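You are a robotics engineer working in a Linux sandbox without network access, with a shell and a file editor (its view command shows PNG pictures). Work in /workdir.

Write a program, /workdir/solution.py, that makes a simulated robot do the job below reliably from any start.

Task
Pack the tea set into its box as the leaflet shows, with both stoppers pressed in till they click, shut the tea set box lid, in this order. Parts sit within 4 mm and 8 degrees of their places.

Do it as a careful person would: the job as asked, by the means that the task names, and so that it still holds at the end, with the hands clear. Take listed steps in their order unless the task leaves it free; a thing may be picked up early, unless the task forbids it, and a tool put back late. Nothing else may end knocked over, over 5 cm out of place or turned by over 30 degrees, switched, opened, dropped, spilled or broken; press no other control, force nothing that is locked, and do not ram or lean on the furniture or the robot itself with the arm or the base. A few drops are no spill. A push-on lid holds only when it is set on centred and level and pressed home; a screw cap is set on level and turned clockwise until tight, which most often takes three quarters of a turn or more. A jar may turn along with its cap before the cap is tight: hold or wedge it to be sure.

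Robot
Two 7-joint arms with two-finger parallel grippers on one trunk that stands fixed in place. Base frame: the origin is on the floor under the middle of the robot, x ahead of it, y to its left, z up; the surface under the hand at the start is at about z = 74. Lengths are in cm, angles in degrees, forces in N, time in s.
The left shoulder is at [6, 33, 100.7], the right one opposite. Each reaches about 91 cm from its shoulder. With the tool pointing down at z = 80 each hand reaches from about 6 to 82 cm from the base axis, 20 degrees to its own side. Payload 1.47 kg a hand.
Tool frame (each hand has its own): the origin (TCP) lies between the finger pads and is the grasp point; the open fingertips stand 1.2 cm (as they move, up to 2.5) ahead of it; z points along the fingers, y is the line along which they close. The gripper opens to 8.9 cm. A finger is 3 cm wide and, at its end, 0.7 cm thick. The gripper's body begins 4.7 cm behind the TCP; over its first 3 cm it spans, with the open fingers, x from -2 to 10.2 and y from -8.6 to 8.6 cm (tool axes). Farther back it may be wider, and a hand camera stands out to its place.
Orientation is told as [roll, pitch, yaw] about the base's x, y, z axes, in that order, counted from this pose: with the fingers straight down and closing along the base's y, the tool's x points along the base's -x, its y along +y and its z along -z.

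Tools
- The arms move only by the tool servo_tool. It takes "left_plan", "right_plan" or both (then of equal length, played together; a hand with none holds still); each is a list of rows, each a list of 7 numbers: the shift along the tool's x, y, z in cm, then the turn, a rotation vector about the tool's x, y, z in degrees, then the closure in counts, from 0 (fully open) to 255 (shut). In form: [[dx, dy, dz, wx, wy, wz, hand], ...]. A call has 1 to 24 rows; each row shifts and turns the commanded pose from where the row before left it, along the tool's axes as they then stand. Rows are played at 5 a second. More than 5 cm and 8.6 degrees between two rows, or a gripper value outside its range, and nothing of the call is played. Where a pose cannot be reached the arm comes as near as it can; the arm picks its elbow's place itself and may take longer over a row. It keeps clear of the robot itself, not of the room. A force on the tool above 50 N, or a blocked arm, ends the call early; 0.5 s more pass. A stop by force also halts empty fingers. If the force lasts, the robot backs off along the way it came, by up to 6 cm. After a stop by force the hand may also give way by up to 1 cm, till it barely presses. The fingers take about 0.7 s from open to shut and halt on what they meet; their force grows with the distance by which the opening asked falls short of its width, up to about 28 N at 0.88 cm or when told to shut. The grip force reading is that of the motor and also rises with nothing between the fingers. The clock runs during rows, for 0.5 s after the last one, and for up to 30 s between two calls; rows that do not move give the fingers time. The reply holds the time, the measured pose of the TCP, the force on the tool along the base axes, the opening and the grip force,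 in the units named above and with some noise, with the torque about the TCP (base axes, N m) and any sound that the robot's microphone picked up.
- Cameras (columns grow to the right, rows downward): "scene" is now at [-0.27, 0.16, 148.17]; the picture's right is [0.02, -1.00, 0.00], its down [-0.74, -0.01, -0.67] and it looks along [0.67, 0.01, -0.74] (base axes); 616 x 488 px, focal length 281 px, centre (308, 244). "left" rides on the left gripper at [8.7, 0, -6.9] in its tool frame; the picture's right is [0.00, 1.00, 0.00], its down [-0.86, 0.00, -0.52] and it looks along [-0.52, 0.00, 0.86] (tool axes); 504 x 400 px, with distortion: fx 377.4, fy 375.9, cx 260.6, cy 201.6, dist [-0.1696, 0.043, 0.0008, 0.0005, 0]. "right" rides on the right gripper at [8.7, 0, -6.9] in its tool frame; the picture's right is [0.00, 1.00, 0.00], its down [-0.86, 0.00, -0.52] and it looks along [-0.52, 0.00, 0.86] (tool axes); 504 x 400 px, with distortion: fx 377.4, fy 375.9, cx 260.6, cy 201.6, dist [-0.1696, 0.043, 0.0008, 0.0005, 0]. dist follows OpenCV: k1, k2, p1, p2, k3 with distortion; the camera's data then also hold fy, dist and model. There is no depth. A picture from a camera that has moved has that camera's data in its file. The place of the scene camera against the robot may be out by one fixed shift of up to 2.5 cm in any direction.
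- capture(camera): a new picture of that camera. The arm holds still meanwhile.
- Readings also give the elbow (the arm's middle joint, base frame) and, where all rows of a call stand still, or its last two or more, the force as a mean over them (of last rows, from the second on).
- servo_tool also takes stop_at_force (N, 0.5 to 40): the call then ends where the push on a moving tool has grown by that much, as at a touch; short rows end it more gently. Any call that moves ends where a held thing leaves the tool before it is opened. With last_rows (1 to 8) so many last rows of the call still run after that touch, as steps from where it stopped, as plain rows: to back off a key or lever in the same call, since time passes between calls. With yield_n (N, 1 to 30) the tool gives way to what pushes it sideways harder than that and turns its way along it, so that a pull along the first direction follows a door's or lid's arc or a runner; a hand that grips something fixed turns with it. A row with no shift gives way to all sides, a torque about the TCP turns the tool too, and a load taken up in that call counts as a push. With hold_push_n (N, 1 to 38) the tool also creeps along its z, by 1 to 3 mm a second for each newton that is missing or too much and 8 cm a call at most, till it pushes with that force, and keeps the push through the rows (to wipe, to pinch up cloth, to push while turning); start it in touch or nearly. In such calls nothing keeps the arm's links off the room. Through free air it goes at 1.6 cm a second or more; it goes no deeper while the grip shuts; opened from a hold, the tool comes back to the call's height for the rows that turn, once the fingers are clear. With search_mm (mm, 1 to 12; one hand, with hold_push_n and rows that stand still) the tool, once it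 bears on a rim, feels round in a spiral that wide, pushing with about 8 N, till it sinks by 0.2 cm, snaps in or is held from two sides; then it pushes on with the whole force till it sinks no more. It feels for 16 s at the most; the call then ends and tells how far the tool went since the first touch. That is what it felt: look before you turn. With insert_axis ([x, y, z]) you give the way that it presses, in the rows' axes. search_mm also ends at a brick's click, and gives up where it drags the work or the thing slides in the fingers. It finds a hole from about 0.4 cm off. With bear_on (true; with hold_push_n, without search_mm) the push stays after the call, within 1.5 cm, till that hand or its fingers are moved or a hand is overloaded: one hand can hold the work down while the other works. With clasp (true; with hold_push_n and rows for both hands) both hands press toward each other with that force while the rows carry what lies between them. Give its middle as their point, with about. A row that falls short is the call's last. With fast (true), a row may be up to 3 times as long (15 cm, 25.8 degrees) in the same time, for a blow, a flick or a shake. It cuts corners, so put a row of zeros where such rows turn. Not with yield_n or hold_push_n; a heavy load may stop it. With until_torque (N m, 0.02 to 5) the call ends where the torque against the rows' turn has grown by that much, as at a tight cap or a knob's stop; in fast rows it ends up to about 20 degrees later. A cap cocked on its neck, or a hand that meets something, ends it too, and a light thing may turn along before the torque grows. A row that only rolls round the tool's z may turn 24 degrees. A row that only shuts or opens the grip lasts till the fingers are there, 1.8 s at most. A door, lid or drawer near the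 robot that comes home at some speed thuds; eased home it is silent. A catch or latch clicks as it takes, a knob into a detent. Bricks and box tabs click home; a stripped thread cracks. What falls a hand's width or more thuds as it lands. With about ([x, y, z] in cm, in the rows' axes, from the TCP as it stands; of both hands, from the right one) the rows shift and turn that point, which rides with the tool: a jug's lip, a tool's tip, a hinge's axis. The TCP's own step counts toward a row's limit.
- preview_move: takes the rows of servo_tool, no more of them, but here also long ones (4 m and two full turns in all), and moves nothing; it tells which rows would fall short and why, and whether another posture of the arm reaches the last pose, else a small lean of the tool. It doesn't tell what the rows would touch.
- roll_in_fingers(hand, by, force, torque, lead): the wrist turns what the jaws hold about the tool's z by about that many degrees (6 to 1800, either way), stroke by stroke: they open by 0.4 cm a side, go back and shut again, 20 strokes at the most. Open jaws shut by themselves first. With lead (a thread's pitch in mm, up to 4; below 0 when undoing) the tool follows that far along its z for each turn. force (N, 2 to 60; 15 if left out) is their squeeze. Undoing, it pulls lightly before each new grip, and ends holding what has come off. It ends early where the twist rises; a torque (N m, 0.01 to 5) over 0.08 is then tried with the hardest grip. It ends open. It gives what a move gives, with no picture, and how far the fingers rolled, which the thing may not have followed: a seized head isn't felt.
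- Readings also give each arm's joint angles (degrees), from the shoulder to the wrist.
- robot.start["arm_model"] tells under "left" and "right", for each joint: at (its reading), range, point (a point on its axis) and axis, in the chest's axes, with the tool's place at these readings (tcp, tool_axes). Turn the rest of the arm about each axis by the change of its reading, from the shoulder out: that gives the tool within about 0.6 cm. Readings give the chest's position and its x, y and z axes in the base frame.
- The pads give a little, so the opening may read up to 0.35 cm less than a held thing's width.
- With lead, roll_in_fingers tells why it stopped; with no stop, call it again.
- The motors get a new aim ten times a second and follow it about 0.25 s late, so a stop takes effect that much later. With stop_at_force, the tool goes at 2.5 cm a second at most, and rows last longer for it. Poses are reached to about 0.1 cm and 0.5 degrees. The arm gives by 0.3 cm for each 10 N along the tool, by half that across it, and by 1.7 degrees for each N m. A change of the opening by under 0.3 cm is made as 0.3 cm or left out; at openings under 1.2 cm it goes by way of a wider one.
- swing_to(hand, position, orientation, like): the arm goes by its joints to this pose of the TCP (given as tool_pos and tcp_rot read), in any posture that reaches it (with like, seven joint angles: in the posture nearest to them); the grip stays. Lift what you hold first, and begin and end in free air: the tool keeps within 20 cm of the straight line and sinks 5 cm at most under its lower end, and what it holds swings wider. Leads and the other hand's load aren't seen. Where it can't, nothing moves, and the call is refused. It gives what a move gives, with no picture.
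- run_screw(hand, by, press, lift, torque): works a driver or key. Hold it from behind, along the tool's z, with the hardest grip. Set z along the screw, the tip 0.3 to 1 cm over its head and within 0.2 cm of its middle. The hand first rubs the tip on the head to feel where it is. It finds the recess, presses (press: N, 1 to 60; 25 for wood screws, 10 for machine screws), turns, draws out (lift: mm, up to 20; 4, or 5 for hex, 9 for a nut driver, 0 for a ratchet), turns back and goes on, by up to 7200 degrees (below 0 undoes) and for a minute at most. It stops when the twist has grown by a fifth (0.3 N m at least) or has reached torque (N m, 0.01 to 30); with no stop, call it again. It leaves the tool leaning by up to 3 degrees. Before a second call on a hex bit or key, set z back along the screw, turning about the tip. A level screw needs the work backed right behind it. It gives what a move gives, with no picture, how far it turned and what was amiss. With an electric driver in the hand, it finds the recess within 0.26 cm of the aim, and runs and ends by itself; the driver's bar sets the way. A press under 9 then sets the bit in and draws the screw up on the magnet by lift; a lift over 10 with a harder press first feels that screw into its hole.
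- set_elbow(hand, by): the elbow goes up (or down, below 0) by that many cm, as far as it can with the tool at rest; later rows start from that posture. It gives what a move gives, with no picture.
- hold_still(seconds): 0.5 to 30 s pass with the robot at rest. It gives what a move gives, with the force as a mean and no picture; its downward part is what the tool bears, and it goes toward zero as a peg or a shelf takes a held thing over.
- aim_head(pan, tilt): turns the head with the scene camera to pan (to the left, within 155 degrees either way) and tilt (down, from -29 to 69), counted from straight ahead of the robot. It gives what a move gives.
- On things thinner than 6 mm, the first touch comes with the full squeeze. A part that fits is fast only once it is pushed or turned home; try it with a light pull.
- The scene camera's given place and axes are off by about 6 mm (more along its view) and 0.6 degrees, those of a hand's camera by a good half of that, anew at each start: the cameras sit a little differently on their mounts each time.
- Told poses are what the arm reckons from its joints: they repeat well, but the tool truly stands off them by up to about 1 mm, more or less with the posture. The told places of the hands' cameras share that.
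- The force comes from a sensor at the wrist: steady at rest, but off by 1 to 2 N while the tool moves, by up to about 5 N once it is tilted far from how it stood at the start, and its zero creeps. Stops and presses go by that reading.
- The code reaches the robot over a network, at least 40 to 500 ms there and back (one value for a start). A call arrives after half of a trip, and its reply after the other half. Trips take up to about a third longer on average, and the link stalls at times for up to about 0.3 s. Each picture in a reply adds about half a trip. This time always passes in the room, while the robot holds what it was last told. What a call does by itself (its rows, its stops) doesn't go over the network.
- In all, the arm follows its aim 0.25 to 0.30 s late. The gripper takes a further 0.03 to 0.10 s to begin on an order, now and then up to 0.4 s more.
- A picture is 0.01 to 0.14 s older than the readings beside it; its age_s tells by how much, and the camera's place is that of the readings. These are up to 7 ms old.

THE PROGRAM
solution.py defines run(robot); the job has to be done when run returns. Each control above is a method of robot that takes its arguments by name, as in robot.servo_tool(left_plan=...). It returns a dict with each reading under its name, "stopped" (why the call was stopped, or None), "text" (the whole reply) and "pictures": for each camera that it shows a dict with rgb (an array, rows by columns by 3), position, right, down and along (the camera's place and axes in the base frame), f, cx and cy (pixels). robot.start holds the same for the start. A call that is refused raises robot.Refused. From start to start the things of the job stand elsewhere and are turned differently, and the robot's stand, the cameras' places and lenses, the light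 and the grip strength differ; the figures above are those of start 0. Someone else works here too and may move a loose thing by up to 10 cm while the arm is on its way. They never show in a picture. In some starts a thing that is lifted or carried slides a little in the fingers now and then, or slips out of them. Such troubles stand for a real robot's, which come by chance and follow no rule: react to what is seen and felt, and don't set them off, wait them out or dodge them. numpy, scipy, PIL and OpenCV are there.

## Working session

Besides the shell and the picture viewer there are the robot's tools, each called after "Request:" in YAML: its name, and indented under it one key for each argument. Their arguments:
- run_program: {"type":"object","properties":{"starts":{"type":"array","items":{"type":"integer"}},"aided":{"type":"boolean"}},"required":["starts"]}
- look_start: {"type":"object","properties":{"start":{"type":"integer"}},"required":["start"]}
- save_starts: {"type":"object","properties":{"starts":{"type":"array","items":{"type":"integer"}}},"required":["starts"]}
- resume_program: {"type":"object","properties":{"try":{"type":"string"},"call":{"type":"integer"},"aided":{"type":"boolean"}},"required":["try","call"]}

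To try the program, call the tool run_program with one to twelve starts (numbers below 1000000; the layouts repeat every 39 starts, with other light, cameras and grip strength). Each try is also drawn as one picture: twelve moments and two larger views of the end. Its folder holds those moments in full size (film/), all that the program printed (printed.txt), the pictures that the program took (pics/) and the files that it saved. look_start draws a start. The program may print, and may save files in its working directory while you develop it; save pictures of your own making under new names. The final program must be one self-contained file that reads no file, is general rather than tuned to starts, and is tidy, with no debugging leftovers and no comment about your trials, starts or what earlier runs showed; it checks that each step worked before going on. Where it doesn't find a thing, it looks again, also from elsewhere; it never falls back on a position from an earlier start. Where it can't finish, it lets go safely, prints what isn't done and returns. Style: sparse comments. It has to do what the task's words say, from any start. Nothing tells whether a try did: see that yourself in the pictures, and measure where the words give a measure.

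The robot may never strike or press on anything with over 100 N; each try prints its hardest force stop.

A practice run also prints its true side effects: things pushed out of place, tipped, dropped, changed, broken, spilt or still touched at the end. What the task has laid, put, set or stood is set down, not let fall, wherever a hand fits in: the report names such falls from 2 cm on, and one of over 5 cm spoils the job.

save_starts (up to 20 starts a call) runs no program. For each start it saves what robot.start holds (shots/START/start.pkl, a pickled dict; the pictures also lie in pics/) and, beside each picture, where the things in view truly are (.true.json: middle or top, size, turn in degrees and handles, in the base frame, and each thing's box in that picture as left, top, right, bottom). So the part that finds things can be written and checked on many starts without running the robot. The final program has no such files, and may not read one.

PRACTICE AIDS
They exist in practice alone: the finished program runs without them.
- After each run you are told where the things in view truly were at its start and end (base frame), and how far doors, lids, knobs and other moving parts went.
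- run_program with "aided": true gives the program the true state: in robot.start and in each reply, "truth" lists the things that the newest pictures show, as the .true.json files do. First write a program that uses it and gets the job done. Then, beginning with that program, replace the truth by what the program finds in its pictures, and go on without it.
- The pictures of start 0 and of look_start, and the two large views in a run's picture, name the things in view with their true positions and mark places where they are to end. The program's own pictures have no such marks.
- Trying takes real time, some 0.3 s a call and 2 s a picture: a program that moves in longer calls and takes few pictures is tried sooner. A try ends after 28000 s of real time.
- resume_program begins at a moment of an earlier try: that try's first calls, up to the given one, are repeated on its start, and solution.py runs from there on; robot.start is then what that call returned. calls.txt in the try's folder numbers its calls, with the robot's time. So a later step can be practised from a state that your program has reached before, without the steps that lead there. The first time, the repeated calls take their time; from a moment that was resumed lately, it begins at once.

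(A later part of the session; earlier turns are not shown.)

```bash
cd /workdir; grep -n "Handle\|TAB\b\|LID_\|HINGE" src/a_models.py; sed -n '/^class Handle/,/^LID_SIDES/p' src/a_models.py | head -50; sed -n '/^class LidMove/,/^class Planner/p' src/f_plan.py; sed -n '/def pinch/,/def lowerings/p' src/f_plan.py
```

```text
270:LID_DEPTH, LID_WALL, LID_OPEN = 4.5, 0.45, 108
304:LID_EDGES = np.concatenate([outline([(-HALF_X, 2 * HALF_Y, z), (HALF_X, 2 * HALF_Y, z)], 0.6, False)
305:                            for z in (0, LID_DEPTH)])
314:class Handle:
326:TAB = Handle((0, 23.55, 0.3), 3.2, (-1.2, -0.95, -0.5, 0, 0.5, 0.95), False)
327:LID_SIDES = [Handle((x * (HALF_X - LID_WALL / 2), y, 0.9), LID_WALL, (0,), True)
class Handle:
    """A place at which the lid can be pinched, along its hinge."""
    point: tuple
    width: float
    places: tuple               # where across the pad the point may lie
    follows: bool               # whether the hand should turn with the lid, or let it pivot in the fingers

    @property
    def gape(self):
        return self.width + 1.6


TAB = Handle((0, 23.55, 0.3), 3.2, (-1.2, -0.95, -0.5, 0, 0.5, 0.95), False)
LID_SIDES = [Handle((x * (HALF_X - LID_WALL / 2), y, 0.9), LID_WALL, (0,), True)
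class LidMove:
    """How one arm leads the lid from one angle to another."""
    cost: float
    arm: Arm
    handle: Handle
    stance: np.ndarray          # heading against the box, and the handle's place across the pad
    angles: np.ndarray
    tilts: np.ndarray
    shy: float = 0              # by how much the fingers stay back, after they touched the lid
    idle: np.ndarray = None     # the force that the free hand reads

    def state(self, box, angle):
        order = np.argsort(self.angles)
        options = np.array([[*self.stance, np.interp(angle, self.angles[order], self.tilts[order])]])
        return self.arm.chain.unwound(backed_off(lid_pinch(box, angle, self.handle, options)[0], self.shy))

    def reversed(self):
        return replace(self, angles=self.angles[::-1], tilts=self.tilts[::-1])


def pinch(point, heading, width, options):
    """States that have the point just behind the fingertips, for options (turn, place across the pad, tilt)."""
    states = np.c_[np.zeros((len(options), 3)), heading + options[:, 0], options[:, 2]]
    R = tool_frame(states)
    return shifted(states, point - R[:, :3, 0] * options[:, 1:2] - R[:, :3, 2] * (tip_ahead(width) - 0.5))


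def lid_pinch(box, angle, handle, options):
    return pinch(apply(lid_frame(box, angle), handle.point), yaw_of(box), handle.width, options)


def upright_tilt(held):
    """The tool's tilt at which a part, given by its pose in the tool frame, stands upright."""
    return np.degrees(np.arctan2(held[0, 2], -held[2, 2]))


def lazy_path(length, passable, budget):
    """A short path from node 0 to node 1, for which only so many edges are tried."""
    length, known = length + 0.8, {}
    while len(known) < budget:
        before, path = dijkstra(length, indices=0, return_predecessors=True)[1], [1]
        while path[0] > 0:
            path.insert(0, int(before[path[0]]))
        if path[0] < 0:
            break
        for i, j in itertools.pairwise(path):
            if (i, j) not in known:
                known[i, j] = passable(i, j)
            if not known[i, j]:
                for node in (i, j):
                    longer = length[node] > 0.7 * length[i, j]
                    length[node, longer] += 0.05
                    length[longer, node] += 0.05
                length[i, j] = np.inf
                break
        else:
            return path
    return None


@contextmanager
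def moved(part, pose):
    was, part.pose = part.pose, pose
    try:
        yield
    finally:
        part.pose = was


class Planner:
def pinch(point, heading, width, options):
    """States that have the point just behind the fingertips, for options (turn, place across the pad, tilt)."""
    states = np.c_[np.zeros((len(options), 3)), heading + options[:, 0], options[:, 2]]
    R = tool_frame(states)
    return shifted(states, point - R[:, :3, 0] * options[:, 1:2] - R[:, :3, 2] * (tip_ahead(width) - 0.5))


def lid_pinch(box, angle, handle, options):
    return pinch(apply(lid_frame(box, angle), handle.point), yaw_of(box), handle.width, options)


def upright_tilt(held):
    """The tool's tilt at which a part, given by its pose in the tool frame, stands upright."""
    return np.degrees(np.arctan2(held[0, 2], -held[2, 2]))


def lazy_path(length, passable, budget):
    """A short path from node 0 to node 1, for which only so many edges are tried."""
    length, known = length + 0.8, {}
    while len(known) < budget:
        before, path = dijkstra(length, indices=0, return_predecessors=True)[1], [1]
        while path[0] > 0:
            path.insert(0, int(before[path[0]]))
        if path[0] < 0:
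            break
        for i, j in itertools.pairwise(path):
            if (i, j) not in known:
                known[i, j] = passable(i, j)
            if not known[i, j]:
                for node in (i, j):
                    longer = length[node] > 0.7 * length[i, j]
                    length[node, longer] += 0.05
                    length[longer, node] += 0.05
                length[i, j] = np.inf
                break
        else:
            return path
    return None


@contextmanager
def moved(part, pose):
    was, part.pose = part.pose, pose
    try:
        yield
    finally:
        part.pose = was


class Planner:
    def __init__(self, world, arms):
        self.world, self.arms = world, arms
        self.parked = {arm: arm.balls(arm.posture_at(arm.home)) for arm in arms}
        self.holds = {}         # the arms that hold the lid, with the room they take up
        self.setbacks = []      # (arm, state) at which something went wrong
        self.random = np.random.default_rng(0)

    def robot_balls(self, arm):
        taken = {**self.parked, **self.holds}
        return np.vstack([TRUNK] + [balls for other, balls in taken.items() if other is not arm])

    def hand_room(self, arm, poses, opening, load, ignore=None):
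        balls = hand_balls(opening, load)
        return self.world.gaps(apply(poses, balls[:, :3]), balls[:, 3], self.robot_balls(arm), ignore)

    def link_room(self, arm, joints, lenience=0):
        other_arm = self.robot_balls(arm)[len(TRUNK):] - [0, 0, 0, lenience]
        return self.world.gaps(*arm.chain.balls(joints), other_arm) - 1

    def room(self, arm, states, opening, load=None, ignore=None, least=0.0):
        """The clearance at each state, negative where it collides or is out of reach."""
        gap = self.hand_room(arm, tool_frame(states), opening, load, ignore)
        free = np.flatnonzero(gap > least)
        if len(free):
            joints, reached = arm.chain.solve(states[free])
            gap[free] = np.where(reached, np.minimum(gap[free], self.link_room(arm, joints)), -1)
        return gap

    def route(self, arm, goal):
        """Postures from where the arm is to the goal, with a free swing from each to the next."""
        ends = np.array([arm.state, arm.chain.unwound(goal)])
        stops = [arm.posture, arm.posture_at(ends[1])]

        def clearance(joints, poses):
            return np.minimum(self.hand_room(arm, poses, arm.opening, arm.load), self.link_room(arm, joints, 2.5))

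        end_poses = np.array([stop[1] for stop in stops])
        slack, margin = clearance(np.array([stop[0] for stop in stops]), end_poses) - 0.15, 1.5

        def needed(poses):
            away = norm(((poses[:, None] - end_poses) * [4, 4, 4, 1]).reshape(len(poses), 2, 16))
            return np.minimum((slack + 0.15 * away).min(1), margin)

        def clear(a, b):
            joints, poses = arm.chain.sweep(a, b)
            path = poses[:, :3, 3]
            return (norm(path - np.linspace(path[0], path[-1], len(path))).max() < 17
                    and path[:, 2].min() > min(path[0, 2], path[-1, 2]) - 4
                    and (clearance(joints, poses) > needed(poses)).all())

        def free(a, b):
            legs = arm.chain.legs(a, b)
            return legs if legs and all(map(clear, [a] + legs, legs)) else None

        if legs := free(*stops):
            return legs
        lid = cuboid(lid_frame(self.world.box, self.world.angle),
                     (-HALF_X - 5, HALF_X + 5), (-9, 2 * HALF_Y + 4), (0, LID_DEPTH))
        loaded = arm.load is not None
        for count, shyness, margin in ((150, 0.1, 1.5), (300, 0.03, 1.5), (0, 0, 1.2), (300, 0, 0.8), (500, 0, 0.8)):
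            states = np.vstack([self.waypoints(ends, count, loaded), *([] if loaded else arm.trail[-12:])])
            states = states[self.room(arm, states, arm.opening, arm.load) > needed(tool_frame(states))]
            nodes = stops + list(zip(arm.chain.solve(states)[0], tool_frame(states)) if len(states) else ())
            joints, places = np.array([node[0] for node in nodes]), np.r_[ends, states][:, :3]
            length = np.abs(joints[:, None] - joints).max(2) + 0.02 * norm(places[:, None] - places)
            length += 20 * ~np.array([in_sight(place, places, [lid]) for place in places])
            # A load is carried low, where a slip does least harm.
            height = np.maximum(places[:, 2] - ends[0, 2] - 1, 0) * shyness * loaded
            length *= 1 + height[:, None] + height
            if path := lazy_path(length, lambda i, j: free(nodes[i], nodes[j]), 300 + count):
                return [leg for i, j in zip(path, path[1:]) for leg in arm.chain.legs(nodes[i], nodes[j])]
        raise Mishap('no free way for the hand')

    def waypoints(self, ends, count, level):
        share = self.random.random((count, 1))
        turned = np.clip(share + self.random.normal(0, 0.6, (count, 1)), 0, 1)
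        nodes = ends[0] + np.c_[share, share, share, turned, turned] * (ends[1] - ends[0])
        noise = self.random.normal(size=(count, 5)) * self.random.choice([3, 8, 18], (count, 1))
        noise[:, 2] = np.abs(noise[:, 2]) * self.random.choice([0.2, 1.3], count)
        nodes += noise * [1, 1, 1, 2, 0 if level else 1]
        near = [move for end in ends for d in (1.5, 3, 5, 9, 15, 24, 34)
                for move in (shifted(end, UP * d), backed_off(end, d))]
        return np.r_[nodes[nodes[:, 0] > 24], near]

    def misgivings(self, arm, states):
        return 3 * sum(norm((states - state) * [1, 1, 1, 0.1, 0.15]) < 3.5
                       for other, state in self.setbacks if other is arm)

    def grips(self, arm, part, pose, may_drop):
        """For each heading and tilt: the tool state, its cost, and how far it has to stay above."""
        kind = part.kind
        options = grid(list(kind.askew), TILTS)
        states = arm.chain.unwound(grip_state(kind, pose, yaw_of(pose) + options[:, 0], options[:, 1]))
        cost, short = np.repeat([*kind.askew.values()], len(TILTS)) + 0.0, np.zeros(len(states))
        for height in (HOVER, 2.5, 1.2, 0.9, 0.6, 0.3, 0):
            alive = np.flatnonzero(np.isfinite(cost) & (short == 0))
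            if len(alive):
                lifted = shifted(states[alive], UP * height)
                gap = self.room(arm, lifted, part.gape, ignore=part)
                if height < 1:
                    gap = np.minimum(gap, self.hand_room(arm, tool_frame(lifted), kind.width, None, part))
                stop = (gap <= 0.08) & (height < 1) & may_drop
                short[alive[stop]] = height + 0.3
                cost[alive] += np.where(stop | (gap > 0.08), -0.25 * np.clip(gap, 0, 1.5), np.inf)
        wrist = norm(backed_off(states, 24.7)[:, :3] - arm.chain.shoulder)
        twist = np.abs(states[:, 3] - arm.chain.azimuth(states))
        cost += (0.025 * np.abs(options[:, 1]) + 2 * short + 0.08 * np.maximum(wrist - 58, 0)
                 + 0.02 * np.maximum(twist - 130, 0))
        cost += np.inf if part.toppled or self.world.overhung(kind, pose) else self.misgivings(arm, states)
        shape = (-1, len(TILTS))
        return states.reshape(*shape, 5), cost.reshape(shape), short.reshape(shape)

    def way(self, part, target, arms):
        """The best way to bring the part to the target pose in one grip, or None."""
        kind, ways = part.kind, []
        askew = np.array(list(kind.askew))
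        mismatch = np.where(wrap(askew[:, None] - askew, kind.period or 15) == 0, 0, np.inf)
        for arm in arms:
            takes, taking, shy = self.grips(arm, part, part.pose, not self.world.on_table(part.at))
            if np.isfinite(taking).any():
                puts, putting, short = self.grips(arm, part, target, kind not in STOPPERS)
                if kind is SCOOP and self.world.in_box(target[:3, 3]):
                    putting[(short > 0) | (TILTS > 24)] = np.inf
                away = np.abs(takes - arm.state)
                at_home = norm(arm.state - arm.home) < 5
                taking += 0.002 * away[..., 3] + 0.3 * (away[..., 3:].max(-1) > 8) + 0.4 * at_home
                turning = np.abs(takes[:, None, :, 3] - puts[..., 3])
                cost = taking[:, None] + putting + mismatch[..., None] + 0.003 * turning
                a, b, t = np.unravel_index(cost.argmin(), cost.shape)
                if np.isfinite(cost[a, b, t]):
                    take, put = shifted(takes[a, t], UP * shy[a, t]), shifted(puts[b, t], UP * shy[a, t])
                    ways.append(Way(cost[a, b, t], arm, take, put, max(short[b, t] - shy[a, t], 0)))
        return min(ways, key=lambda way: way.cost, default=None)

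    def taking_cost(self, part, arms):
        return min(self.grips(arm, part, part.pose, False)[1].min() for arm in arms)

    def staging(self, part, arms, seat, shunned=None):
        """A place on the table to which these arms can bring the part, and from which it can be packed."""
        world = self.world
        takers = [arm for arm in arms if self.taking_cost(part, [arm]) < np.inf]
        spots = [spot for spot in world.free_spots(part) if takers and not (shunned and shunned.crowded_from(spot))]
        for spot, turn in itertools.product(spots, range(0, part.kind.period or 1, 45)):
            target = frame(spot, yaw_of(world.box) + turn)
            if all(norm(state[:2] - spot[:2]) > 4 for _, state in self.setbacks) and self.way(part, target, takers):
                with self.supposing(LID_OPEN, {}), moved(part, target):
                    if self.way(part, world.seat_pose(seat), self.arms):
                        return target
        return None

    def righting(self, part, arms):
        """The best way to set a toppled part on its foot or else to lay it within reach, or None."""
        kind, axis = part.kind, part.pose[:3, 2]
        options = grid(range(0, 360, 180 if norm(axis[:2]) > 0.15 else 30), (-0.9, 0, 0.9), np.arange(-42, 70, 6))
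        grips = pinch(apply(part.pose, UP * kind.belly), bearing(axis), part.width, options)
        places = np.array([(*spot, heading) for spot in self.world.free_spots(part) for heading in range(0, 360, 30)])

        def costs(arm, states, slack):
            gap = np.minimum(*(self.room(arm, shifted(states, UP * h), part.gape, ignore=part) for h in (slack, HOVER)))
            return np.where(gap > 0.1, self.misgivings(arm, states) - np.minimum(gap, 1), np.inf)

        for lean in LEANS if len(places) and part.toppled else ():
            ways = []
            for arm in arms:
                takes = arm.chain.unwound(grips)
                takings = costs(arm, takes, 0) + np.abs(options[:, 1]) + 0.02 * np.abs(takes[:, 4] - 12)
                for take, taking in zip(takes, takings):
                    held = inverse(tool_frame(take)) @ part.pose
                    tilt = upright_tilt(held) - np.copysign(lean, upright_tilt(held))
                    if taking < np.inf and -44 < tilt < 70 and taking < 1 + min((way.cost for way in ways), default=9):
                        puts = np.c_[0 * places[:, :3], places[:, 3], np.full(len(places), tilt)]
                        poses = tool_frame(puts) @ held
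                        body = apply(poses, kind.body[::4])
                        foot = np.c_[body.mean(1)[:, :2], body[..., 2].min(1)]
                        puts = arm.chain.unwound(shifted(puts, places[:, :3] - foot))
                        outward = (poses[:, :2, 2] * (places[:, :2] - arm.chain.shoulder[:2])).sum(1)
                        cost = (taking + costs(arm, puts, 0.6) + 0.02 * abs(tilt - 12) + 0.05 * outward
                                + norm((puts - take)[:, :4] * [0.04, 0.04, 0, 0.008])
                                + np.linspace(0, 1.5, len(places)))
                        ways += [Way(cost.min(), arm, take, puts[cost.argmin()], 0)] * bool(cost.min() < np.inf)
            if ways:
                return min(ways, key=lambda way: way.cost)
        return None

    def towing(self, part, arms):
        """For a scoop that lies across the reach: an arm, and the states in which its shut fingers tow it.

        They hook one end round, or, where they cannot get behind it, stroke it nearer by its top.
        """
        def unhindered(poses):
            middle = apply(poses, grid(np.linspace(-4.5, 4.5, 5), [0], [2.5]))
            return poses[np.minimum.accumulate(self.world.gaps(middle, np.full(5, 1.2), TRUNK, part)) > 0]

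        if part.kind is not SCOOP or self.world.overhung(SCOOP, part.pose):
            return None
        options = []
        for end, arm in itertools.product((1, -1), arms):
            far = np.sign(part.pose[:3, 1] @ (part.at - arm.chain.shoulder))
            turns = [frame((-5 * end, 0, 0), -far * end * a) @ frame((5 * end, 0, 0)) for a in range(0, 56, 5)]
            poses, costs = unhindered(part.pose @ np.array(turns)), []
            for pose in poses:
                with moved(part, pose):
                    costs.append(min(self.taking_cost(part, [arm]), 5))
            hook = apply(poses, [(4 * end, 2 * far, 1.5)])[:, 0]
            paths = [(np.mean(costs[last - 2:last + 2]) + 0.1 * last, hook[:last + 1], 1.15)
                     for last in range(3, len(poses)) if costs[last] < 5]
            if len(unhindered(part.pose[None] @ frame((0, -2.2 * far, 0)))):
                paths.append((9, apply(part.pose, [(4 * end, (0.8 - d) * far, 1.5) for d in range(5)]), 0.7))
            for cost, path, dip in paths:
                if (states := self.towing_states(part, arm, path, dip)) is not None:
                    options.append((cost + self.misgivings(arm, states[1]), arm, states))
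        return min(options, key=lambda option: option[0])[1:] if options else None

    def towing_states(self, part, arm, path, dip):
        """States that lower the near face of the shut fingers onto the path and lead it along, or None."""
        tilts, path = np.arange(14, 53, 2), np.r_[path[:1] + UP * HOVER, path]
        face = np.c_[0 * tilts - 1.5, 0 * tilts, tip_ahead(0) - dip / cos(tilts)]
        for swivel in (0, 20, -20, 40, -40):
            states = np.c_[np.zeros((len(tilts), 3)), 0 * tilts + bearing(part.at - arm.chain.shoulder) + swivel, tilts]
            touch = apply(tool_frame(states), face[:, None])[:, 0]
            states = np.array([shifted(states, point - touch) for point in path])
            free = self.room(arm, states.reshape(-1, 5), 0, ignore=part).reshape(len(path), -1) > 0.1
            choice = np.where(free, np.abs(tilts - 34), np.inf).argmin(1)
            if free.any(1).all() and np.abs(np.diff(tilts[choice])).max() < 7:
                return states[np.arange(len(path)), choice]
        return None

    @contextmanager
    def supposing(self, angle, holds):
        before = self.world.angle, self.holds
        self.world.angle, self.holds = angle, holds
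        try:
            yield
        finally:
            self.world.angle, self.holds = before

    def lid_move(self, arm, handle, start, end, holds):
        """The best way to lead the lid down by this handle, or None; at the start other arms may hold it."""
        tilts, angles = np.arange(-20, 91, 4), np.linspace(start, end, min(10, 1 + (start - end) // 4))
        options = grid((90,) if handle.follows else (90, -90), handle.places, tilts)
        change = np.abs(tilts[:, None] - tilts - 4 * handle.follows)
        history, costs = [], options[:, 1].reshape(-1, len(tilts))**4 + 15 / handle.point[1]
        for angle in angles:
            states = arm.chain.unwound(lid_pinch(self.world.box, angle, handle, options))
            with self.supposing(angle, holds if angle == start else {}):
                gap = self.room(arm, states, handle.gape)
                if angle in (start, end):
                    gap[self.room(arm, backed_off(states, HOVER), handle.gape) < 0.1] = -1
            reach = np.maximum(norm(backed_off(states, 24.7)[:, :3] - arm.chain.shoulder) - 58, 0)
            here = 0.015 * reach + 1.5 * np.maximum(0.5 - gap, 0) + self.misgivings(arm, states)
            here = np.where(gap > 0.12, here, np.inf).reshape(costs.shape)
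            total = costs[:, None, :] + np.where(change < 13, (0.02 if handle.follows else 0.003) * change**2, np.inf)
            history.append(total.argmin(2))
            costs = total.min(2) + here
            if not np.isfinite(costs).any():
                return None
        row, column = np.unravel_index(costs.argmin(), costs.shape)
        columns = [column]
        for choice in history[:0:-1]:
            columns.insert(0, choice[row, columns[0]])
        return LidMove(costs.min(), arm, handle, options[row * len(tilts), :2], angles, tilts[columns])

    def taken_up(self, move, back=0):
        """The room that the arm takes up at the end of its move."""
        state = backed_off(move.state(self.world.box, move.angles[-1]), back)
        return {move.arm: move.arm.balls(move.arm.posture_at(state))}

    def lid_moves(self, arms, end):
        """Moves after which one of these arms has the lid at this angle by its tab.

        Where the tab of the open lid is too far off, the other arm first brings it nearer by the lid's side.
        """
        plans = [[move] for arm in arms if (move := self.lid_move(arm, TAB, LID_OPEN, end, {}))]
        pairs = itertools.permutations(self.arms)
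        for (helper, arm), side, angle in itertools.product(pairs, LID_SIDES, (92, 84, 68, 60)):
            if arm in arms and all(len(plan) > 1 for plan in plans):
                first = self.lid_move(helper, side, LID_OPEN, angle, {})
                if second := first and self.lid_move(arm, TAB, angle, end, self.taken_up(first)):
                    joints = arm.posture_at(second.state(self.world.box, angle))[0]
                    with self.supposing(angle, self.taken_up(first, HOVER)):
                        second.cost -= min(self.link_room(arm, joints[None])[0], 0)
                    plans.append([first, second])
        return min(plans, key=lambda plan: sum(move.cost for move in plan), default=[])

    def lowerings(self):
```

```bash
cd /workdir; sed -n '/^def tip_ahead/,/^$/p' src/*.py; sed -n '/def grip(self/,/^$/p' src/b_arm.py; grep -h "take_lid>grip" runs/06[5-8]_*/trace.txt | awk '{print $(NF-1), $NF}' | sort | uniq -c | sort -k3 -n | awk '{printf "%s:%s:%s  ", $1,$2,$3} END {print ""}'; grep -l "lid got away" runs/0[4-6]*/trace.txt
```

```text
def tip_ahead(opening):
    return float(np.interp(opening, [0, 1.88, 3.68, 5.4, 7.2, OPEN], [2.45, 2.52, 2.45, 2.21, 1.8, 1.21]))

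    def grip(self, opening):
        if abs(opening - self.opening) > 0.01:
            self.opening = opening
            self.play(np.zeros((1, 6)))

1:-0.08:-0.25]  1:-0.04:-0.24]  1:-0.28:-0.24]  1:0.02:-0.24]  1:0.19:-0.24]  1:0.1:-0.23]  1:-0.01:-0.21]  1:0.:-0.21]  1:0.01:-0.18]  1:0.07:-0.18]  1:0.13:-0.18]  1:0.14:-0.18]  1:-0.04:-0.17]  1:0.05:-0.15]  1:0.01:-0.12]  1:0.12:-0.12]  1:0.19:-0.12]  1:-0.05:-0.09]  1:-0.04:-0.07]  1:0.06:-0.07]  1:-0.06:-0.06]  1:0.15:-0.06]  1:-0.02:-0.05]  1:-0.03:-0.05]  1:0.18:-0.04]  1:0.01:-0.03]  1:0.04:-0.03]  1:-0.14:-0.02]  1:-0.18:-0.02]  1:0.03:-0.02]  1:0.09:-0.02]  1:-0.03:-0.01]  1:0.:-0.01]  1:0.02:-0.01]  1:0.03:-0.01]  1:0.05:-0.01]  1:0.:]  1:0.2:]  1:0.3:]  3:-0.2:]  3:0.1:]  6:-0.1:]  1:-0.04:0.01]  1:0.01:0.01]  1:0.12:0.01]  1:0.05:0.02]  1:-0.05:0.04]  1:-0.16:0.04]  1:0.03:0.04]  1:-0.01:0.06]  1:-0.02:0.06]  1:-0.05:0.06]  1:-0.05:0.08]  1:-0.11:0.08]  1:-0.2:0.09]  1:-0.06:0.11]  1:-0.23:0.11]  1:0.01:0.11]  1:0.02:0.11]  1:0.16:0.11]  1:-0.02:0.12]  1:-0.18:0.13]  1:0.:0.15]  1:-0.14:0.16]  1:-0.18:0.17]  1:-0.12:0.19]  1:-0.08:0.21]  1:-0.38:0.32]  1:-0.07:0.39]  
runs/040_start48/trace.txt
runs/055_start187/trace.txt
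runs/068_start248/trace.txt
```

```bash
cd /workdir; for f in runs/06[3-8]_*/trace.txt; do grep -h "take_lid>grip" $f | sed -E 's/.* o ([0-9.]+) ([0-9.]+).*/\1:\2/' | grep "^[23]" | head -1 | tr '\n' ' '; done; echo; grep -h "take_lid>grip\|LEFT\|left the tool" runs/068_start248/trace.txt | cut -c1-150; grep -h -B3 "left the tool" runs/040_start48/trace.txt runs/055_start187/trace.txt | cut -c1-150 | head -20; ls runs/*start14 runs/*start53 runs/*start92 runs/*start131 runs/*start170 runs/*start209 -d 2>/dev/null
```

```text
3.19:18.6 3.19:16.4 3.19:17.1 3.2:21.7 3.2:16.8 3.19:15.1 3.19:16.6 3.2:16.5 3.2:20.3 3.2:16.7 3.19:22.2 3.19:27.4 3.2:14.4 3.2:16.2 3.2:22.5 3.2:16.9 3.2:19.8 3.2:22.2 3.2:16.5 3.2:16.7 3.2:17.7 3.19:15.9 3.2:22.1 3.19:16.7 3.15:14.0 3.2:18.9 3.19:16.2 3.18:13.6 3.19:13.8 3.2:16.2 3.2:19.5 3.19:27.3 3.2:19.2 3.2:14.1 3.2:16.1 3.2:21.8 
163 322 r clear_behind_lid>lower_lid>take_lid>grip 1 [ 77.61  14.01 101.73] [ -0.1  63.9 179.7] F [ 0.5 -1.6 -2. ] o 3.15 14.0 J [ 39  58   0  45 -64 
173 337 r clear_behind_lid>lower_lid>swing_lid>lead_lid 3 [50.18 14.14 91.98] [   0.3   59.8 -179.9] F [-0.6 -1.1 -1.7] o 2.56 0.1 J [ 61  25  -3 107 
188 363 l bring_lid_to>raise_lid>take_lid>grip 1 [46.41 14.07 79.61] [ -0.1  15.8 179.9] F [0.  0.3 0.1] o 3.19 13.4 J [ 25   8   0 145 -27  14  50] M
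197 376 l bring_lid_to>raise_lid>swing_lid>lead_lid 3 [ 62.4   14.1  101.31] [ -0.1  19.5 179.8] F [-0.2  0.2  0.1] o 2.56 0.0 J [ 21  10   0 104  -9 
208 395 l bring_lid_to>raise_lid>take_lid>grip 1 [46.32 14.1  79.66] [  0.2 -16.1  -0.2] F [0.3 0.1 0.2] o 3.19 13.7 J [  26    8   -2  145  -28   14 
236 447 r clear_behind_lid>lower_lid>take_lid>grip 1 [ 77.6   13.98 101.77] [ -0.1  64.2 179.6] F [ 1.2 -1.8 -2.6] o 3.19 13.2 J [ 39  58   0  45 -65 
246 462 r clear_behind_lid>lower_lid>swing_lid>lead_lid 3 [50.52 14.14 92.13] [ -0.2  56.  179.7] F [ 1.4 -1.1 -1.9] o 2.56 0.1 J [ 59  24  -2 106 -79
260 487 l bring_lid_to>raise_lid>take_lid>grip 1 [46.41 14.13 79.63] [  0.1 -16.2  -0.3] F [ 0.   0.4 -0.1] o 3.19 13.9 J [  26    8   -2  145  -28   
288 539 r clear_behind_lid>lower_lid>take_lid>grip 1 [ 77.72  13.94 101.83] [ -0.1  60.1 179.7] F [ 0.6 -1.2 -1.9] o 3.19 13.4 J [ 39  61   0  40 -56 
297 552 r clear_behind_lid>lower_lid>swing_lid>lead_lid 3 [52.56 14.07 94.67] [   0.4   48.1 -179.9] F [ 0.8 -0.9 -2.1] o 2.52 0.1 J [ 55  24  -2 101 
311 577 l bring_lid_to>raise_lid>take_lid>grip 1 [46.4  14.1  79.63] [  0.1 -15.9  -0.4] F [-0.2  0.1  0.1] o 3.19 13.5 J [  25    8   -1  145  -27   
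320 590 l bring_lid_to>raise_lid>swing_lid>lead_lid 3 [ 62.43  14.08 101.14] [  0.  -19.8  -0.4] F [ 0.2 -0.1 -0.3] o 2.56 0.0 J [  24   10   -3  104 
333 612 l bring_lid_to>raise_lid>take_lid>grip 1 [46.32 14.15 79.68] [  0.   16.2 179.8] F [ 0.4  0.2 -0.2] o 3.19 13.3 J [ 24   8   0 145 -28  14  51
360 658 r clear_behind_lid>lower_lid>take_lid>grip 1 [ 77.67  13.98 101.8 ] [ -0.4  59.8 178.9] F [ 1.1 -0.9 -1.9] o 3.19 13.6 J [ 39  61   0  39 -56 
368 670 r clear_behind_lid>lower_lid>swing_lid>lead_lid 3 [55.11 14.19 96.96] [  0.1  33.3 179.7] F [ 0.3 -0.6 -1.6] o 2.56 0.1 J [ 44  28   8  88 -40
380 691 l bring_lid_to>raise_lid>take_lid>grip 1 [46.22 14.23 79.63] [  0.1  16.1 179.5] F [ 0.7 -0.2 -0.3] o 3.19 13.7 J [ 24   8   0 146 -28  14  50
387 701 l bring_lid_to>raise_lid>swing_lid>lead_lid 3 [56.22 14.12 98.09] [ -0.2  34.2 179.4] F [-0.6 -0.3 -0.1] o 2.56 0.1 J [ 22  -5   0 132 -32  23
399 721 l bring_lid_to>raise_lid>take_lid>grip 1 [46.59 14.26 79.92] [-0.1 -4.1 -0.5] F [ 0.4 -0.1 -0.1] o 3.19 13.8 J [  23   10    2  137   -4   29 
410 737 l bring_lid_to>raise_lid>swing_lid>lead_lid 3 [ 68.96  14.06 102.64] [-0.1 -5.4 -0.6] F [ 0.1 -0.3 -1.1] o 2.56 0.0 J [  17   35    1   59   -
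660 1176 r clear_behind_lid>lower_lid>take_lid>grip 1 [ 77.1   13.98 101.64] [ -0.2  67.9 179.1] F [ 1.1 -1.  -3. ] o 3.19 13.3 J [ 39  56   0  50 -75
688 1224 r clear_behind_lid>lower_lid>take_lid>grip 1 [ 77.23  13.98 101.76] [  0.1  63.9 179.7] F [ 1.4 -1.5 -2.8] o 3.19 13.8 J [ 38  57   3  47 -68
697 1237 r clear_behind_lid>lower_lid>swing_lid>lead_lid 3 [52.19 14.3  94.76] [  0.1  48.4 179.7] F [ 0.8 -0.5 -2.8] o 2.56 0.0 J [ 51  24   4 101 -6
124 726 l attempt>bring_lid_to>lead_lid>swing_lid 5 [47.17 13.23 91.6 ] [   0.2    7.9 -174.1] F [-0.9 -0.4 -0.6] o 3.2 9.2 J [ 23  -3   4 132  -6  45
125 728 l attempt>bring_lid_to>lead_lid>swing_lid 5 [51.1  13.68 96.48] [   0.2    7.9 -174.2] F [-0.1 -2.1 -0.4] o 3.2 10.3 J [ 22  -1   3 120  -5  5
126 730 l attempt>bring_lid_to>lead_lid>swing_lid 5 [ 56.11  14.2  100.03] [   0.1    8.2 -174.2] F [ 0.6 -1.1 -2.9] o 3.2 9.8 J [ 21   6   2 106  -4 
127 732 l attempt>bring_lid_to>lead_lid>swing_lid 5 [ 61.76  14.73 102.2 ] [  -0.1   11.8 -174. ] F [-0.1 -0.4  0. ] o 2.64 0.0 J [24 13 -4 95 -5 62 2
128 733 l swing_lid>lose_lid>let_lid_go>grip 1 [ 61.77  14.73 102.24] [   0.    11.9 -174. ] F [-0.1 -0.3 -0.1] o 4.76 0.1 J [24 13 -4 95 -5 62 28] M 
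129 735 l swing_lid>lose_lid>let_lid_go>line 6 [ 60.92  14.64 106.11] [   0.    11.9 -174. ] F [-0.1 -0.1 -0.1] o 4.76 0.0 J [24 11 -4 91 -5 67 28] M 
!! Setback: the lid got away from the hand: stopped in row 5 (left hand): the held thing left the tool; the commanded pose is now the measured one
--
139 751 l attempt>bring_lid_to>lead_lid>swing_lid 5 [47.24 13.2  91.61] [  -0.1    7.9 -174.1] F [ 0.6  1.7 -1.8] o 3.2 9.8 J [ 24  -3   4 131  -6  46
140 753 l attempt>bring_lid_to>lead_lid>swing_lid 5 [51.13 13.63 96.47] [   0.     8.  -174.2] F [-0.8 -0.2 -0.4] o 3.2 10.5 J [ 22  -1   2 120  -5  5
141 754 l attempt>bring_lid_to>lead_lid>swing_lid 5 [ 56.13  14.11 100.03] [  -0.1    8.1 -173.9] F [ 1.6 -0.8 -3.5] o 3.2 9.8 J [ 21   6   1 106  -5 
142 756 l attempt>bring_lid_to>lead_lid>swing_lid 5 [ 61.77  14.71 102.18] [   0.1   12.1 -173.9] F [ 0.  -0.2 -0.6] o 2.64 0.0 J [24 13 -5 95 -5 61 2
143 758 l swing_lid>lose_lid>let_lid_go>grip 1 [ 61.74  14.67 102.19] [   0.1   12.2 -174. ] F [-0.5 -0.2 -0.1] o 4.76 0.0 J [24 13 -5 95 -5 61 28] M 
144 760 l swing_lid>lose_lid>let_lid_go>line 5 [ 60.86  14.6  106.1 ] [   0.1   12.2 -174. ] F [-0.3  0.  -0.2] o 4.76 0.1 J [25 11 -5 92 -5 67 28] M 
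!! Setback: the lid got away from the hand: stopped in row 5 (left hand): the held thing left the tool; the commanded pose is now the measured one
--
154 777 l attempt>bring_lid_to>lead_lid>swing_lid 5 [47.26 13.24 91.59] [  -0.2    8.  -174.2] F [-0.4 -0.4 -1.1] o 3.2 10.0 J [ 22  -3   5 131  -6  4
155 779 l attempt>bring_lid_to>lead_lid>swing_lid 5 [51.16 13.63 96.43] [  -0.2    8.  -174.2] F [-0.4  1.5 -1.3] o 3.2 10.0 J [ 21   0   4 120  -5  5
156 781 l attempt>bring_lid_to>lead_lid>swing_lid 5 [ 56.17  14.2  100.03] [  -0.2    8.  -174.3] F [ 1.  -1.3 -3.4] o 3.2 9.5 J [ 20   6   2 106  -5 
157 782 l attempt>bring_lid_to>lead_lid>swing_lid 5 [ 61.8   14.74 102.12] [  -0.1   11.8 -174. ] F [-0.1 -0.4 -0.4] o 2.68 0.0 J [24 13 -5 95 -5 62 2
runs/027_start53
runs/028_start53
runs/029_start53
runs/045_start53
runs/046_start53
runs/047_start53
runs/052_start170
```

```bash
cd /workdir/dev; ./py v1.py 068_start248 1.3 33 35; sed -n 262,312p ../src/a_models.py
```

```text
STOPPERS = WHITE_STOPPER, BLACK_STOPPER = stopper('white'), stopper('black')
# Leans at which a part that has fallen may come to rest, besides upright and upside down.
SIDE_RESTS = {WHITE_CADDY: [90], BLACK_CADDY: [90], PITCHER: [96], REST: [92], PET: [98], POT_LID: [134],
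              WHITE_STOPPER: [47, 90], BLACK_STOPPER: [47, 90]}
FAINT = {BLACK_CADDY: 1.35, BLACK_STOPPER: 1.12, POT: 1.15}    # makes up for edges that hardly show

# The box: origin on the table under its middle, y toward the hinge.
HALF_X, HALF_Y, RIM, FOAM = 18.2, 11.2, 3.7, 3.38
LID_DEPTH, LID_WALL, LID_OPEN = 4.5, 0.45, 108
LEAFLET = np.array([(-21, -9.65, 0), (21, -9.65, 0), (21, 5.7, 26.5), (-21, 5.7, 26.5)])     # its printed face


@dataclass(eq=False)
class Seat:
    kind: Kind
    at: tuple                   # of the part's foot, in the box or on its host
    radius: float = 0           # of the pocket
    host: Kind = None


SEATS = [Seat(WHITE_CADDY, (13.7, 6, 0.8), 2.865), Seat(BLACK_CADDY, (-13.7, 6, 0.8), 2.865),
         Seat(PITCHER, (6.1, 6, 0.8), 3.03), Seat(POT, (-3, 6, 0.8), 3.785),
         Seat(WHITE_STOPPER, (0, 0, 4.2), host=WHITE_CADDY), Seat(BLACK_STOPPER, (0, 0, 4.2), host=BLACK_CADDY),
         Seat(STRAINER, (0, 0, 4.2), host=PITCHER), Seat(POT_LID, (0, 0, 3.85), host=POT),
         Seat(REST, (12, -0.9, 2.2), 1.82), Seat(SCOOP, (0.5, -1.3, 2.8)), Seat(PET, (-12, -0.9, 2.2), 2.16),
         *[Seat(CUP, (5.85 * (i - 2.5), -7.1, 1.9), 2.48) for i in range(6)]]
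KINDS = list(dict.fromkeys(seat.kind for seat in SEATS))


def host_seat(seat):
    return next(other for other in SEATS if other.kind is seat.host)


def box_edges():
    pockets = np.concatenate([outline(circle(s.radius, FOAM, 40, s.at)) for s in SEATS if s.radius])
    slot = (np.abs(pockets[:, 0, 0] + 3) < 4) & (np.abs(pockets[:, 0, 1] - 6) < 1.5)
    return np.r_[pockets[~slot], outline(rectangle(-5.14, 6.14, -2.94, 0.34, FOAM), 0.4),
                 outline([(-6.9, 7.05, FOAM), (-9.1, 7.05, FOAM), (-9.1, 4.95, FOAM), (-6.9, 4.95, FOAM)], 0.4, False)]


BOX_EDGES = box_edges()
WALL_EDGES = outline(rectangle(0.4 - HALF_X, HALF_X - 0.4, 0.4 - HALF_Y, HALF_Y - 0.4, FOAM)[::-1], 1.0)
LID_EDGES = np.concatenate([outline([(-HALF_X, 2 * HALF_Y, z), (HALF_X, 2 * HALF_Y, z)], 0.6, False)
                            for z in (0, LID_DEPTH)])


def lid_frame(box, angle):
    """Origin on the hinge, y away from it along the lid, z out through the lid's top."""
    return box @ frame((0, HALF_Y, RIM), (-angle, 0, 0)) @ frame(turn=180)
```

View /workdir/dev/v.png

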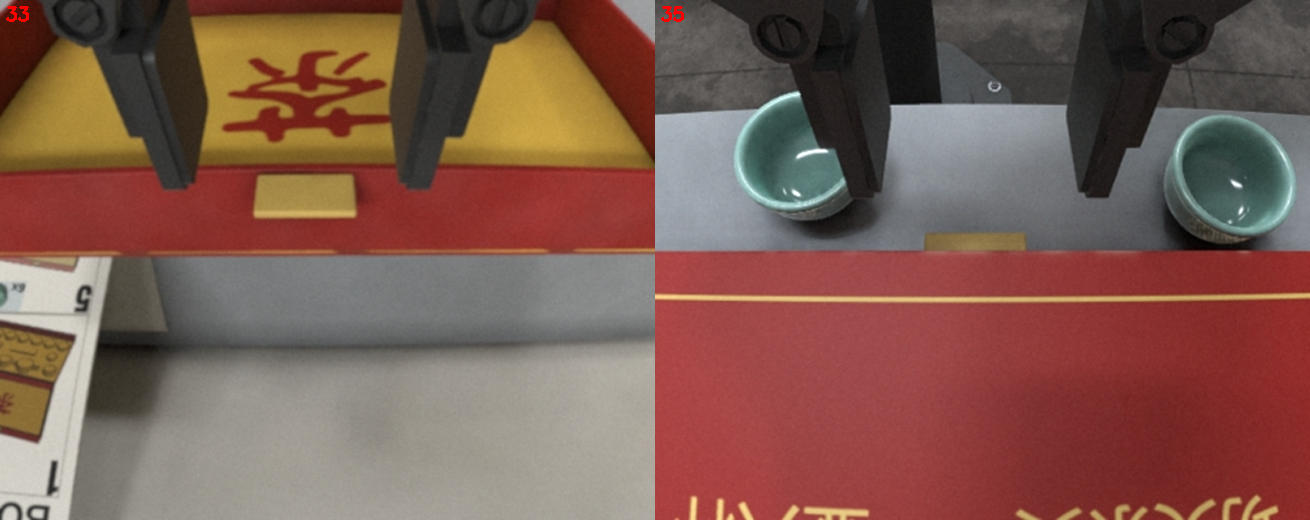

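```bash
cd /workdir/dev; cat resume.py; ls body*.py; cat $(ls -t body*.py | head -1); grep -n "lid_frame\|LID_" ../src/e_world.py | head -20
```

```text
# resume.py RUN CALL [BODY.py]: solution.py that takes up the state of that moment
from replay import *
import sys,base64,zlib
run_,call=sys.argv[1],int(sys.argv[2]);pk,P=state_at(run_,call);w=pk.world
s=int(run_.split('start')[1]);st=pickle.load(open(f'/workdir/shots/{s%39}/start.pkl','rb'))
last={h:[p for p in P if p['side']==h and (p['n']<=call or 'calibrate' not in p['who'])][-1] for h in SIDES}
last={h:([p for p in P if p['side']==h and p['eye'].any()] or [last[h]])[0] for h in SIDES}
p=[q for q in P if q['n']<=call][-1]
sc=next(q for q in (pics(os.environ['BASE']) if 'BASE' in os.environ else P) if q['side']=='scene');b=find_box(View(sc['pic'],np.median(View(sc['pic']).tone[...,:2],(0,1))))[0]
D=dict(model=st['arm_model'],world={k:getattr(w,k) for k in 'box angle standing room front left leaflet seen bare clutter'.split()},parts=p['parts'],
  arms={h:(last[h]['eye'],last[h]['balance']) for h in SIDES},head=P[min(11,len(P)-1)]['box'][:3,3]-b[:3,3])
text='''
import pickle, base64, zlib
_D = pickle.loads(zlib.decompress(base64.b64decode(%r)))
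def _restore(pk):
    K = {k.name: k for k in KINDS}
    pk.world.__dict__.update(_D['world']); pk.head_error = _D['head']
    pk.world.parts = [Part(K[k], T, {K[k]: 100}, 1.0, 10, 1, None if i is None else SEATS[i]) for k, T, i in _D['parts']]
    for a in pk.arms:
        a.eye, a.balance = _D['arms'][a.side]; a.wide_view = a.look(); a.opening = OPEN if a.read('opening') > 8.7 else float(a.read('opening'))
    pk.arms[0].wide_view.covered[:] = pk.arms[1].wide_view.covered[:] = _open_cover(pk.arms[0])
def _open_cover(a):
    v = a.wide_view.but(covered=0 * a.wide_view.covered); b = finger_balls(OPEN); v.cover_balls(apply(a.pose, b[:, :3]), b[:, 3] + 0.15); return v.covered
Packer.prepare = _restore
_run1 = run
def run(robot):
    robot.start.setdefault('arm_model', _D['model'])
    %s
'''%(base64.b64encode(zlib.compress(pickle.dumps(D))),'_run1(robot)' if len(sys.argv)<4 else 'pk = Packer(robot); pk.prepare(); body(pk, pk.world, robot)')
open('/workdir/solution.py','w').write(SRC+text+(open(sys.argv[3]).read() if len(sys.argv)>3 else '')+open('trace.py').read())
body_173.py
body_pet.py
body_ref.py
def body(pk, w, robot):
    _LIMIT.update(pics=900, prints=900)
    seat = next(s for s in SEATS if s.kind is PET)
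    aim0 = pk.aim; off = np.zeros(3)
    pk.aim = lambda arm, target, heading: shifted(aim0(arm, target, heading), w.box[:3, :3] @ off)
    pk.sits_well = lambda arm, part: bool(pk.look(arm))
    trials = [(1.05, 1.45, 0.17, a) for a in (0, 90, 180, 270)] + [(1.32, 1.6, r, a) for r in (0.17, 0.28) for a in (0, 90, 180, 270)]
    for tips, contact, r, a in trials:
        PET.tips, PET.contact = tips, contact
        off[:2] = r * cos(a), r * sin(a)
        part = w.loose(PET)[0]; part.turn_weight = 5
        ok = pk.attempt(pk.pack, part, seat)
        part = w.filling(seat)
        if part:
            _print(tips, r, a, ok, _true(part)[1:6:4])
            part.seat = None; part.trust = 1.0; part.votes = {PET: 100}; part.turn_weight = 5
            PET.tips, PET.contact = 1.32, 1.6
            pk.attempt(pk.stage, part, seat)
14:        self.box, self.angle, self.parts = frame(), LID_OPEN, []
15:        self.rest = LID_OPEN    # the angle of the open lid, less if it leans on something
61:        lid = cuboid(lid_frame(self.box, self.angle), (-HALF_X, HALF_X), (0, 2 * HALF_Y), (0, LID_DEPTH))
```

```bash
cd /workdir/dev; cat > body_lid.py <<'E'
def body(pk, w, robot):
    global YIELDING
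    _LIMIT.update(pics=900, prints=900)
    arm = pk.arms[1]
    move = pk.planner.lid_moves([arm], 0)[0]
    _print('move', move.stance, move.angles, move.tilts)
    pk.take_lid(move)
    for end in (92, 76, 60, 52, 44, 36, 28):
        pk.lead_lid(move, end)
        v = pk.look(arm)
        R = lid_frame(w.box, w.angle)[:3, :3]
        _print(end, 'seen', follow_lid(v, w.box, w.angle, 10), 'off', np.round((arm.state - move.state(w.box, w.angle))[:3] @ R, 2), 'F', np.round((arm.read('wrist_force') - move.idle) @ R, 1))
E
./py resume.py 068_start248 159 body_lid.py; cat $(ls -d ../runs/068_start248)/../../shots/14/pics/000_scene.true.json | python3 -c "
import json,sys
d=json.load(sys.stdin)
for t in (d if isinstance(d,list) else d.get('things',d)):
    if 'box' in str(t.get('name','')): print(t)
"
```

```text
{'name': 'tea set box', 'centre': [60.0, 14.0, 75.8], 'size': [36.4, 22.4, 3.7], 'yaw': -90.0, 'tilt': 0, 'foot_top_z': [74.0, 77.7], 'box': [222, 230, 332, 290]}
```

Request:
resume_program:
  try: "068_start248"
  call: 159
  aided: true

```text
start 248: the program ran to its end; ended at 363 s after 33 calls; force stops 0; side effects: gs box lid is still touched; picture: runs/069_start248/film.png
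truly, at the start (base frame, cm): tea set box middle [60.0, 14.0, 75.8], turned -90.0 degrees; celadon pot middle [81.3, 32.4, 76.4], turned -18.0 degrees; celadon pot lid middle [64.6, 38.9, 75.4], turned -103.0 degrees; celadon pitcher middle [58.3, -30.5, 76.6], turned 64.0 degrees; celadon strainer middle [79.5, -26.0, 75.2], turned -6.0 degrees; small caddy middle [73.4, 49.0, 76.5], turned -104.0 degrees; small caddy middle [47.0, -27.7, 76.5], turned -89.0 degrees; celadon cup middle [47.6, 39.6, 75.5], turned -77.0 degrees; celadon cup middle [54.5, 49.8, 75.5], turned 134.0 degrees; celadon cup middle [44.1, 23.9, 75.5], turned -5.0 degrees; celadon cup middle [44.3, -4.2, 75.5], turned 11.0 degrees; celadon cup middle [56.1, -20.0, 75.5], turned 73.0 degrees; celadon cup middle [43.2, 7.4, 75.5], turned 14.0 degrees; clay tea pet middle [56.3, 39.5, 75.4], turned -159.0 degrees; clay lid rest middle [62.3, -9.6, 75.3], turned 176.0 degrees; bamboo scoop middle [80.0, -9.2, 74.7], turned -92.0 degrees
truly, at the end (base frame, cm): tea set box middle [56.1, 13.8, 75.8], turned -88.0 degrees; celadon pot middle [81.3, 32.4, 76.4], turned -18.0 degrees; celadon pot lid middle [64.6, 38.9, 75.4], turned -103.0 degrees; celadon pitcher middle [62.4, 8.0, 77.4], turned -88.0 degrees; celadon strainer middle [79.5, -26.0, 75.2], turned -6.0 degrees; small caddy middle [61.8, 27.8, 77.3], turned -131.0 degrees; small caddy middle [62.8, 0.5, 77.3], turned -56.0 degrees; celadon cup middle [47.6, 39.6, 75.5], turned -77.0 degrees; celadon cup middle [54.5, 49.8, 75.5], turned 134.0 degrees; celadon cup middle [42.0, 24.0, 75.5], turned -7.0 degrees; celadon cup middle [43.1, -4.2, 75.5], turned 17.0 degrees; celadon cup middle [56.1, -20.0, 75.5], turned 73.0 degrees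; celadon cup middle [42.7, 7.4, 75.5], turned 17.0 degrees; clay tea pet middle [56.3, 39.5, 75.4], turned -159.0 degrees; clay lid rest middle [62.3, -9.6, 75.3], turned 176.0 degrees; bamboo scoop middle [80.0, -9.2, 74.7], turned -92.0 degrees
move [90.  0.] [108. 104. 100.  96.  92.] [20 24 28 32 36]
92 seen 92.0 off [-80.17  16.26 -43.78] F [-0.1 -0.4 -0.1]
76 seen 76.0 off [-80.17  26.86 -33.5 ] F [-0.1 -0.4 -0.2]
60 seen 60.0 off [-80.17  34.23 -20.7 ] F [-0.1 -0.3 -0.3]
52 seen 52.0 off [-80.17  36.51 -13.65] F [-0.1 -0.3 -0.3]
44 seen 44.0 off [-80.17  37.78  -6.36] F [-0.1 -0.2 -0.4]
.lead_lid(move, end)
    ~~~~~~~~~~~^^^^^^^^^^^
  File "solution.py", line 2408, in lead_lid
    self.check_lid(move, 'the lid got away from the hand', stopped)
    ~~~~~~~~~~~~~~^^^^^^^^^^^^^^^^^^^^^^^^^^^^^^^^^^^^^^^^^^^^^^^^^
  File "solution.py", line 2388, in check_lid
    raise Mishap(reason)
<run_path>.Mishap: the lid got away from the hand

calls 33 pics 8 cpu 2
```

```bash
cd /workdir/dev; sed -n '/def lowerings/,$p' ../src/f_plan.py; cat > body_lid.py <<'E'
def body(pk, w, robot):
    global YIELDING
    _LIMIT.update(pics=900, prints=900)
    arm = pk.arms[1]
    move = [m[0] for m, a, h in pk.planner.lowerings() if len(m) == 1 and m[0].arm is arm and m[0].handle is TAB][-1]
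    _print('move', move.stance, move.angles, move.tilts)
    pk.take_lid(move)
    for end in (92, 76, 60, 52, 44, 36, 28):
        pk.lead_lid(move, end)
        v = pk.look(arm)
        R = lid_frame(w.box, w.angle)[:3, :3]
        _print(end, 'seen', follow_lid(v, w.box, w.angle, 10), 'off', np.round((arm.state - move.state(w.box, w.angle))[:3] @ R, 2), 'F', np.round((arm.read('wrist_force') - move.idle) @ R, 1))
E
./py resume.py 068_start248 159 body_lid.py
```

```text
    def lowerings(self):
        """Ways to get the lid out of the way: its moves, the angle, and the arm that holds it there."""
        for arm in self.arms:
            plans = [moves for angle in (20, 45) if (moves := self.lid_moves([arm], angle))]
            if all(len(moves) > 1 for moves in plans):
                by_side = [[move] for side in LID_SIDES if (move := self.lid_move(arm, side, LID_OPEN, 68, {}))]
                plans = sorted(by_side, key=lambda moves: moves[0].cost)[:1] + plans
            for moves in plans:
                yield moves, moves[-1].angles[-1], self.taken_up(moves[-1])
```

Request:
resume_program:
  try: "068_start248"
  call: 159

```text
start 248: the program ran to its end; ended at 355 s after 32 calls; force stops 0; side effects: gs box lid is still touched; picture: runs/070_start248/film.png
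truly, at the start (base frame, cm): tea set box middle [60.0, 14.0, 75.8], turned -90.0 degrees; celadon pot middle [81.3, 32.4, 76.4], turned -18.0 degrees; celadon pot lid middle [64.6, 38.9, 75.4], turned -103.0 degrees; celadon pitcher middle [58.3, -30.5, 76.6], turned 64.0 degrees; celadon strainer middle [79.5, -26.0, 75.2], turned -6.0 degrees; small caddy middle [73.4, 49.0, 76.5], turned -104.0 degrees; small caddy middle [47.0, -27.7, 76.5], turned -89.0 degrees; celadon cup middle [47.6, 39.6, 75.5], turned -77.0 degrees; celadon cup middle [54.5, 49.8, 75.5], turned 134.0 degrees; celadon cup middle [44.1, 23.9, 75.5], turned -5.0 degrees; celadon cup middle [44.3, -4.2, 75.5], turned 11.0 degrees; celadon cup middle [56.1, -20.0, 75.5], turned 73.0 degrees; celadon cup middle [43.2, 7.4, 75.5], turned 14.0 degrees; clay tea pet middle [56.3, 39.5, 75.4], turned -159.0 degrees; clay lid rest middle [62.3, -9.6, 75.3], turned 176.0 degrees; bamboo scoop middle [80.0, -9.2, 74.7], turned -92.0 degrees
truly, at the end (base frame, cm): tea set box middle [60.0, 14.0, 75.8], turned -90.0 degrees; celadon pot middle [81.3, 32.4, 76.4], turned -18.0 degrees; celadon cup middle [47.6, 39.6, 75.5], turned -77.0 degrees; celadon cup middle [54.5, 49.8, 75.5], turned 134.0 degrees; celadon cup middle [44.1, 23.9, 75.5], turned -5.0 degrees; celadon cup middle [44.3, -4.2, 75.5], turned 11.0 degrees; celadon cup middle [43.2, 7.4, 75.5], turned 14.0 degrees; clay tea pet middle [56.3, 39.5, 75.4], turned -159.0 degrees; bamboo scoop middle [80.0, -9.2, 74.7], turned -92.0 degrees; caddy stopper middle [64.6, 45.8, 75.1], turned 40.0 degrees; caddy stopper middle [45.2, -20.4, 75.1], turned -23.0 degrees; tea set box lid middle [62.6, 14.0, 85.7], turned to 25.9 degrees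 (shut 0.0, open 108.0)
truly, parts that move: tea set box lid turns from 0 (shut) to 108 (open) degrees: 25.9 at the start, 25.9 to 25.9 on the way, 25.9 at the end
move [90.   -0.95] [108. 101.  94.  87.  80.  73.  66.  59.  52.  45.] [68 68 68 68 68 68 68 64 64 64]
92 seen 91.5 off [ 0.03 -0.01  0.03] F [0.3 1.3 0.3]
76 seen 75.25 off [ 0.04 -0.02  0.01] F [ 0.5 -0.4  0.4]
60 seen 58.75 off [ 0.08 -0.09 -0.08] F [ 0.6 -1.4 -0.1]
52 seen 52.0 off [ 0.09 -0.13 -0.08] F [-0.4  0.2 -0.2]
44 seen 44.0 off [ 0.09 -0.19 -0.03] F [-0.7 -0.3 -0.4]
36 seen 36.0 off [ 0.09 -0.25 -0.05] F [-0.8 -0.1 -0.5]
28 seen 28.0 off [ 0.1  -0.35 -0.13] F [-1.8  0.7 -0.5]
calls 32 pics 10 cpu 1
```

```bash
cd /workdir/dev; ./py v1.py 070_start248 0.9 2 3 4 5 6 7 8 9
```

```text
(no output)
```

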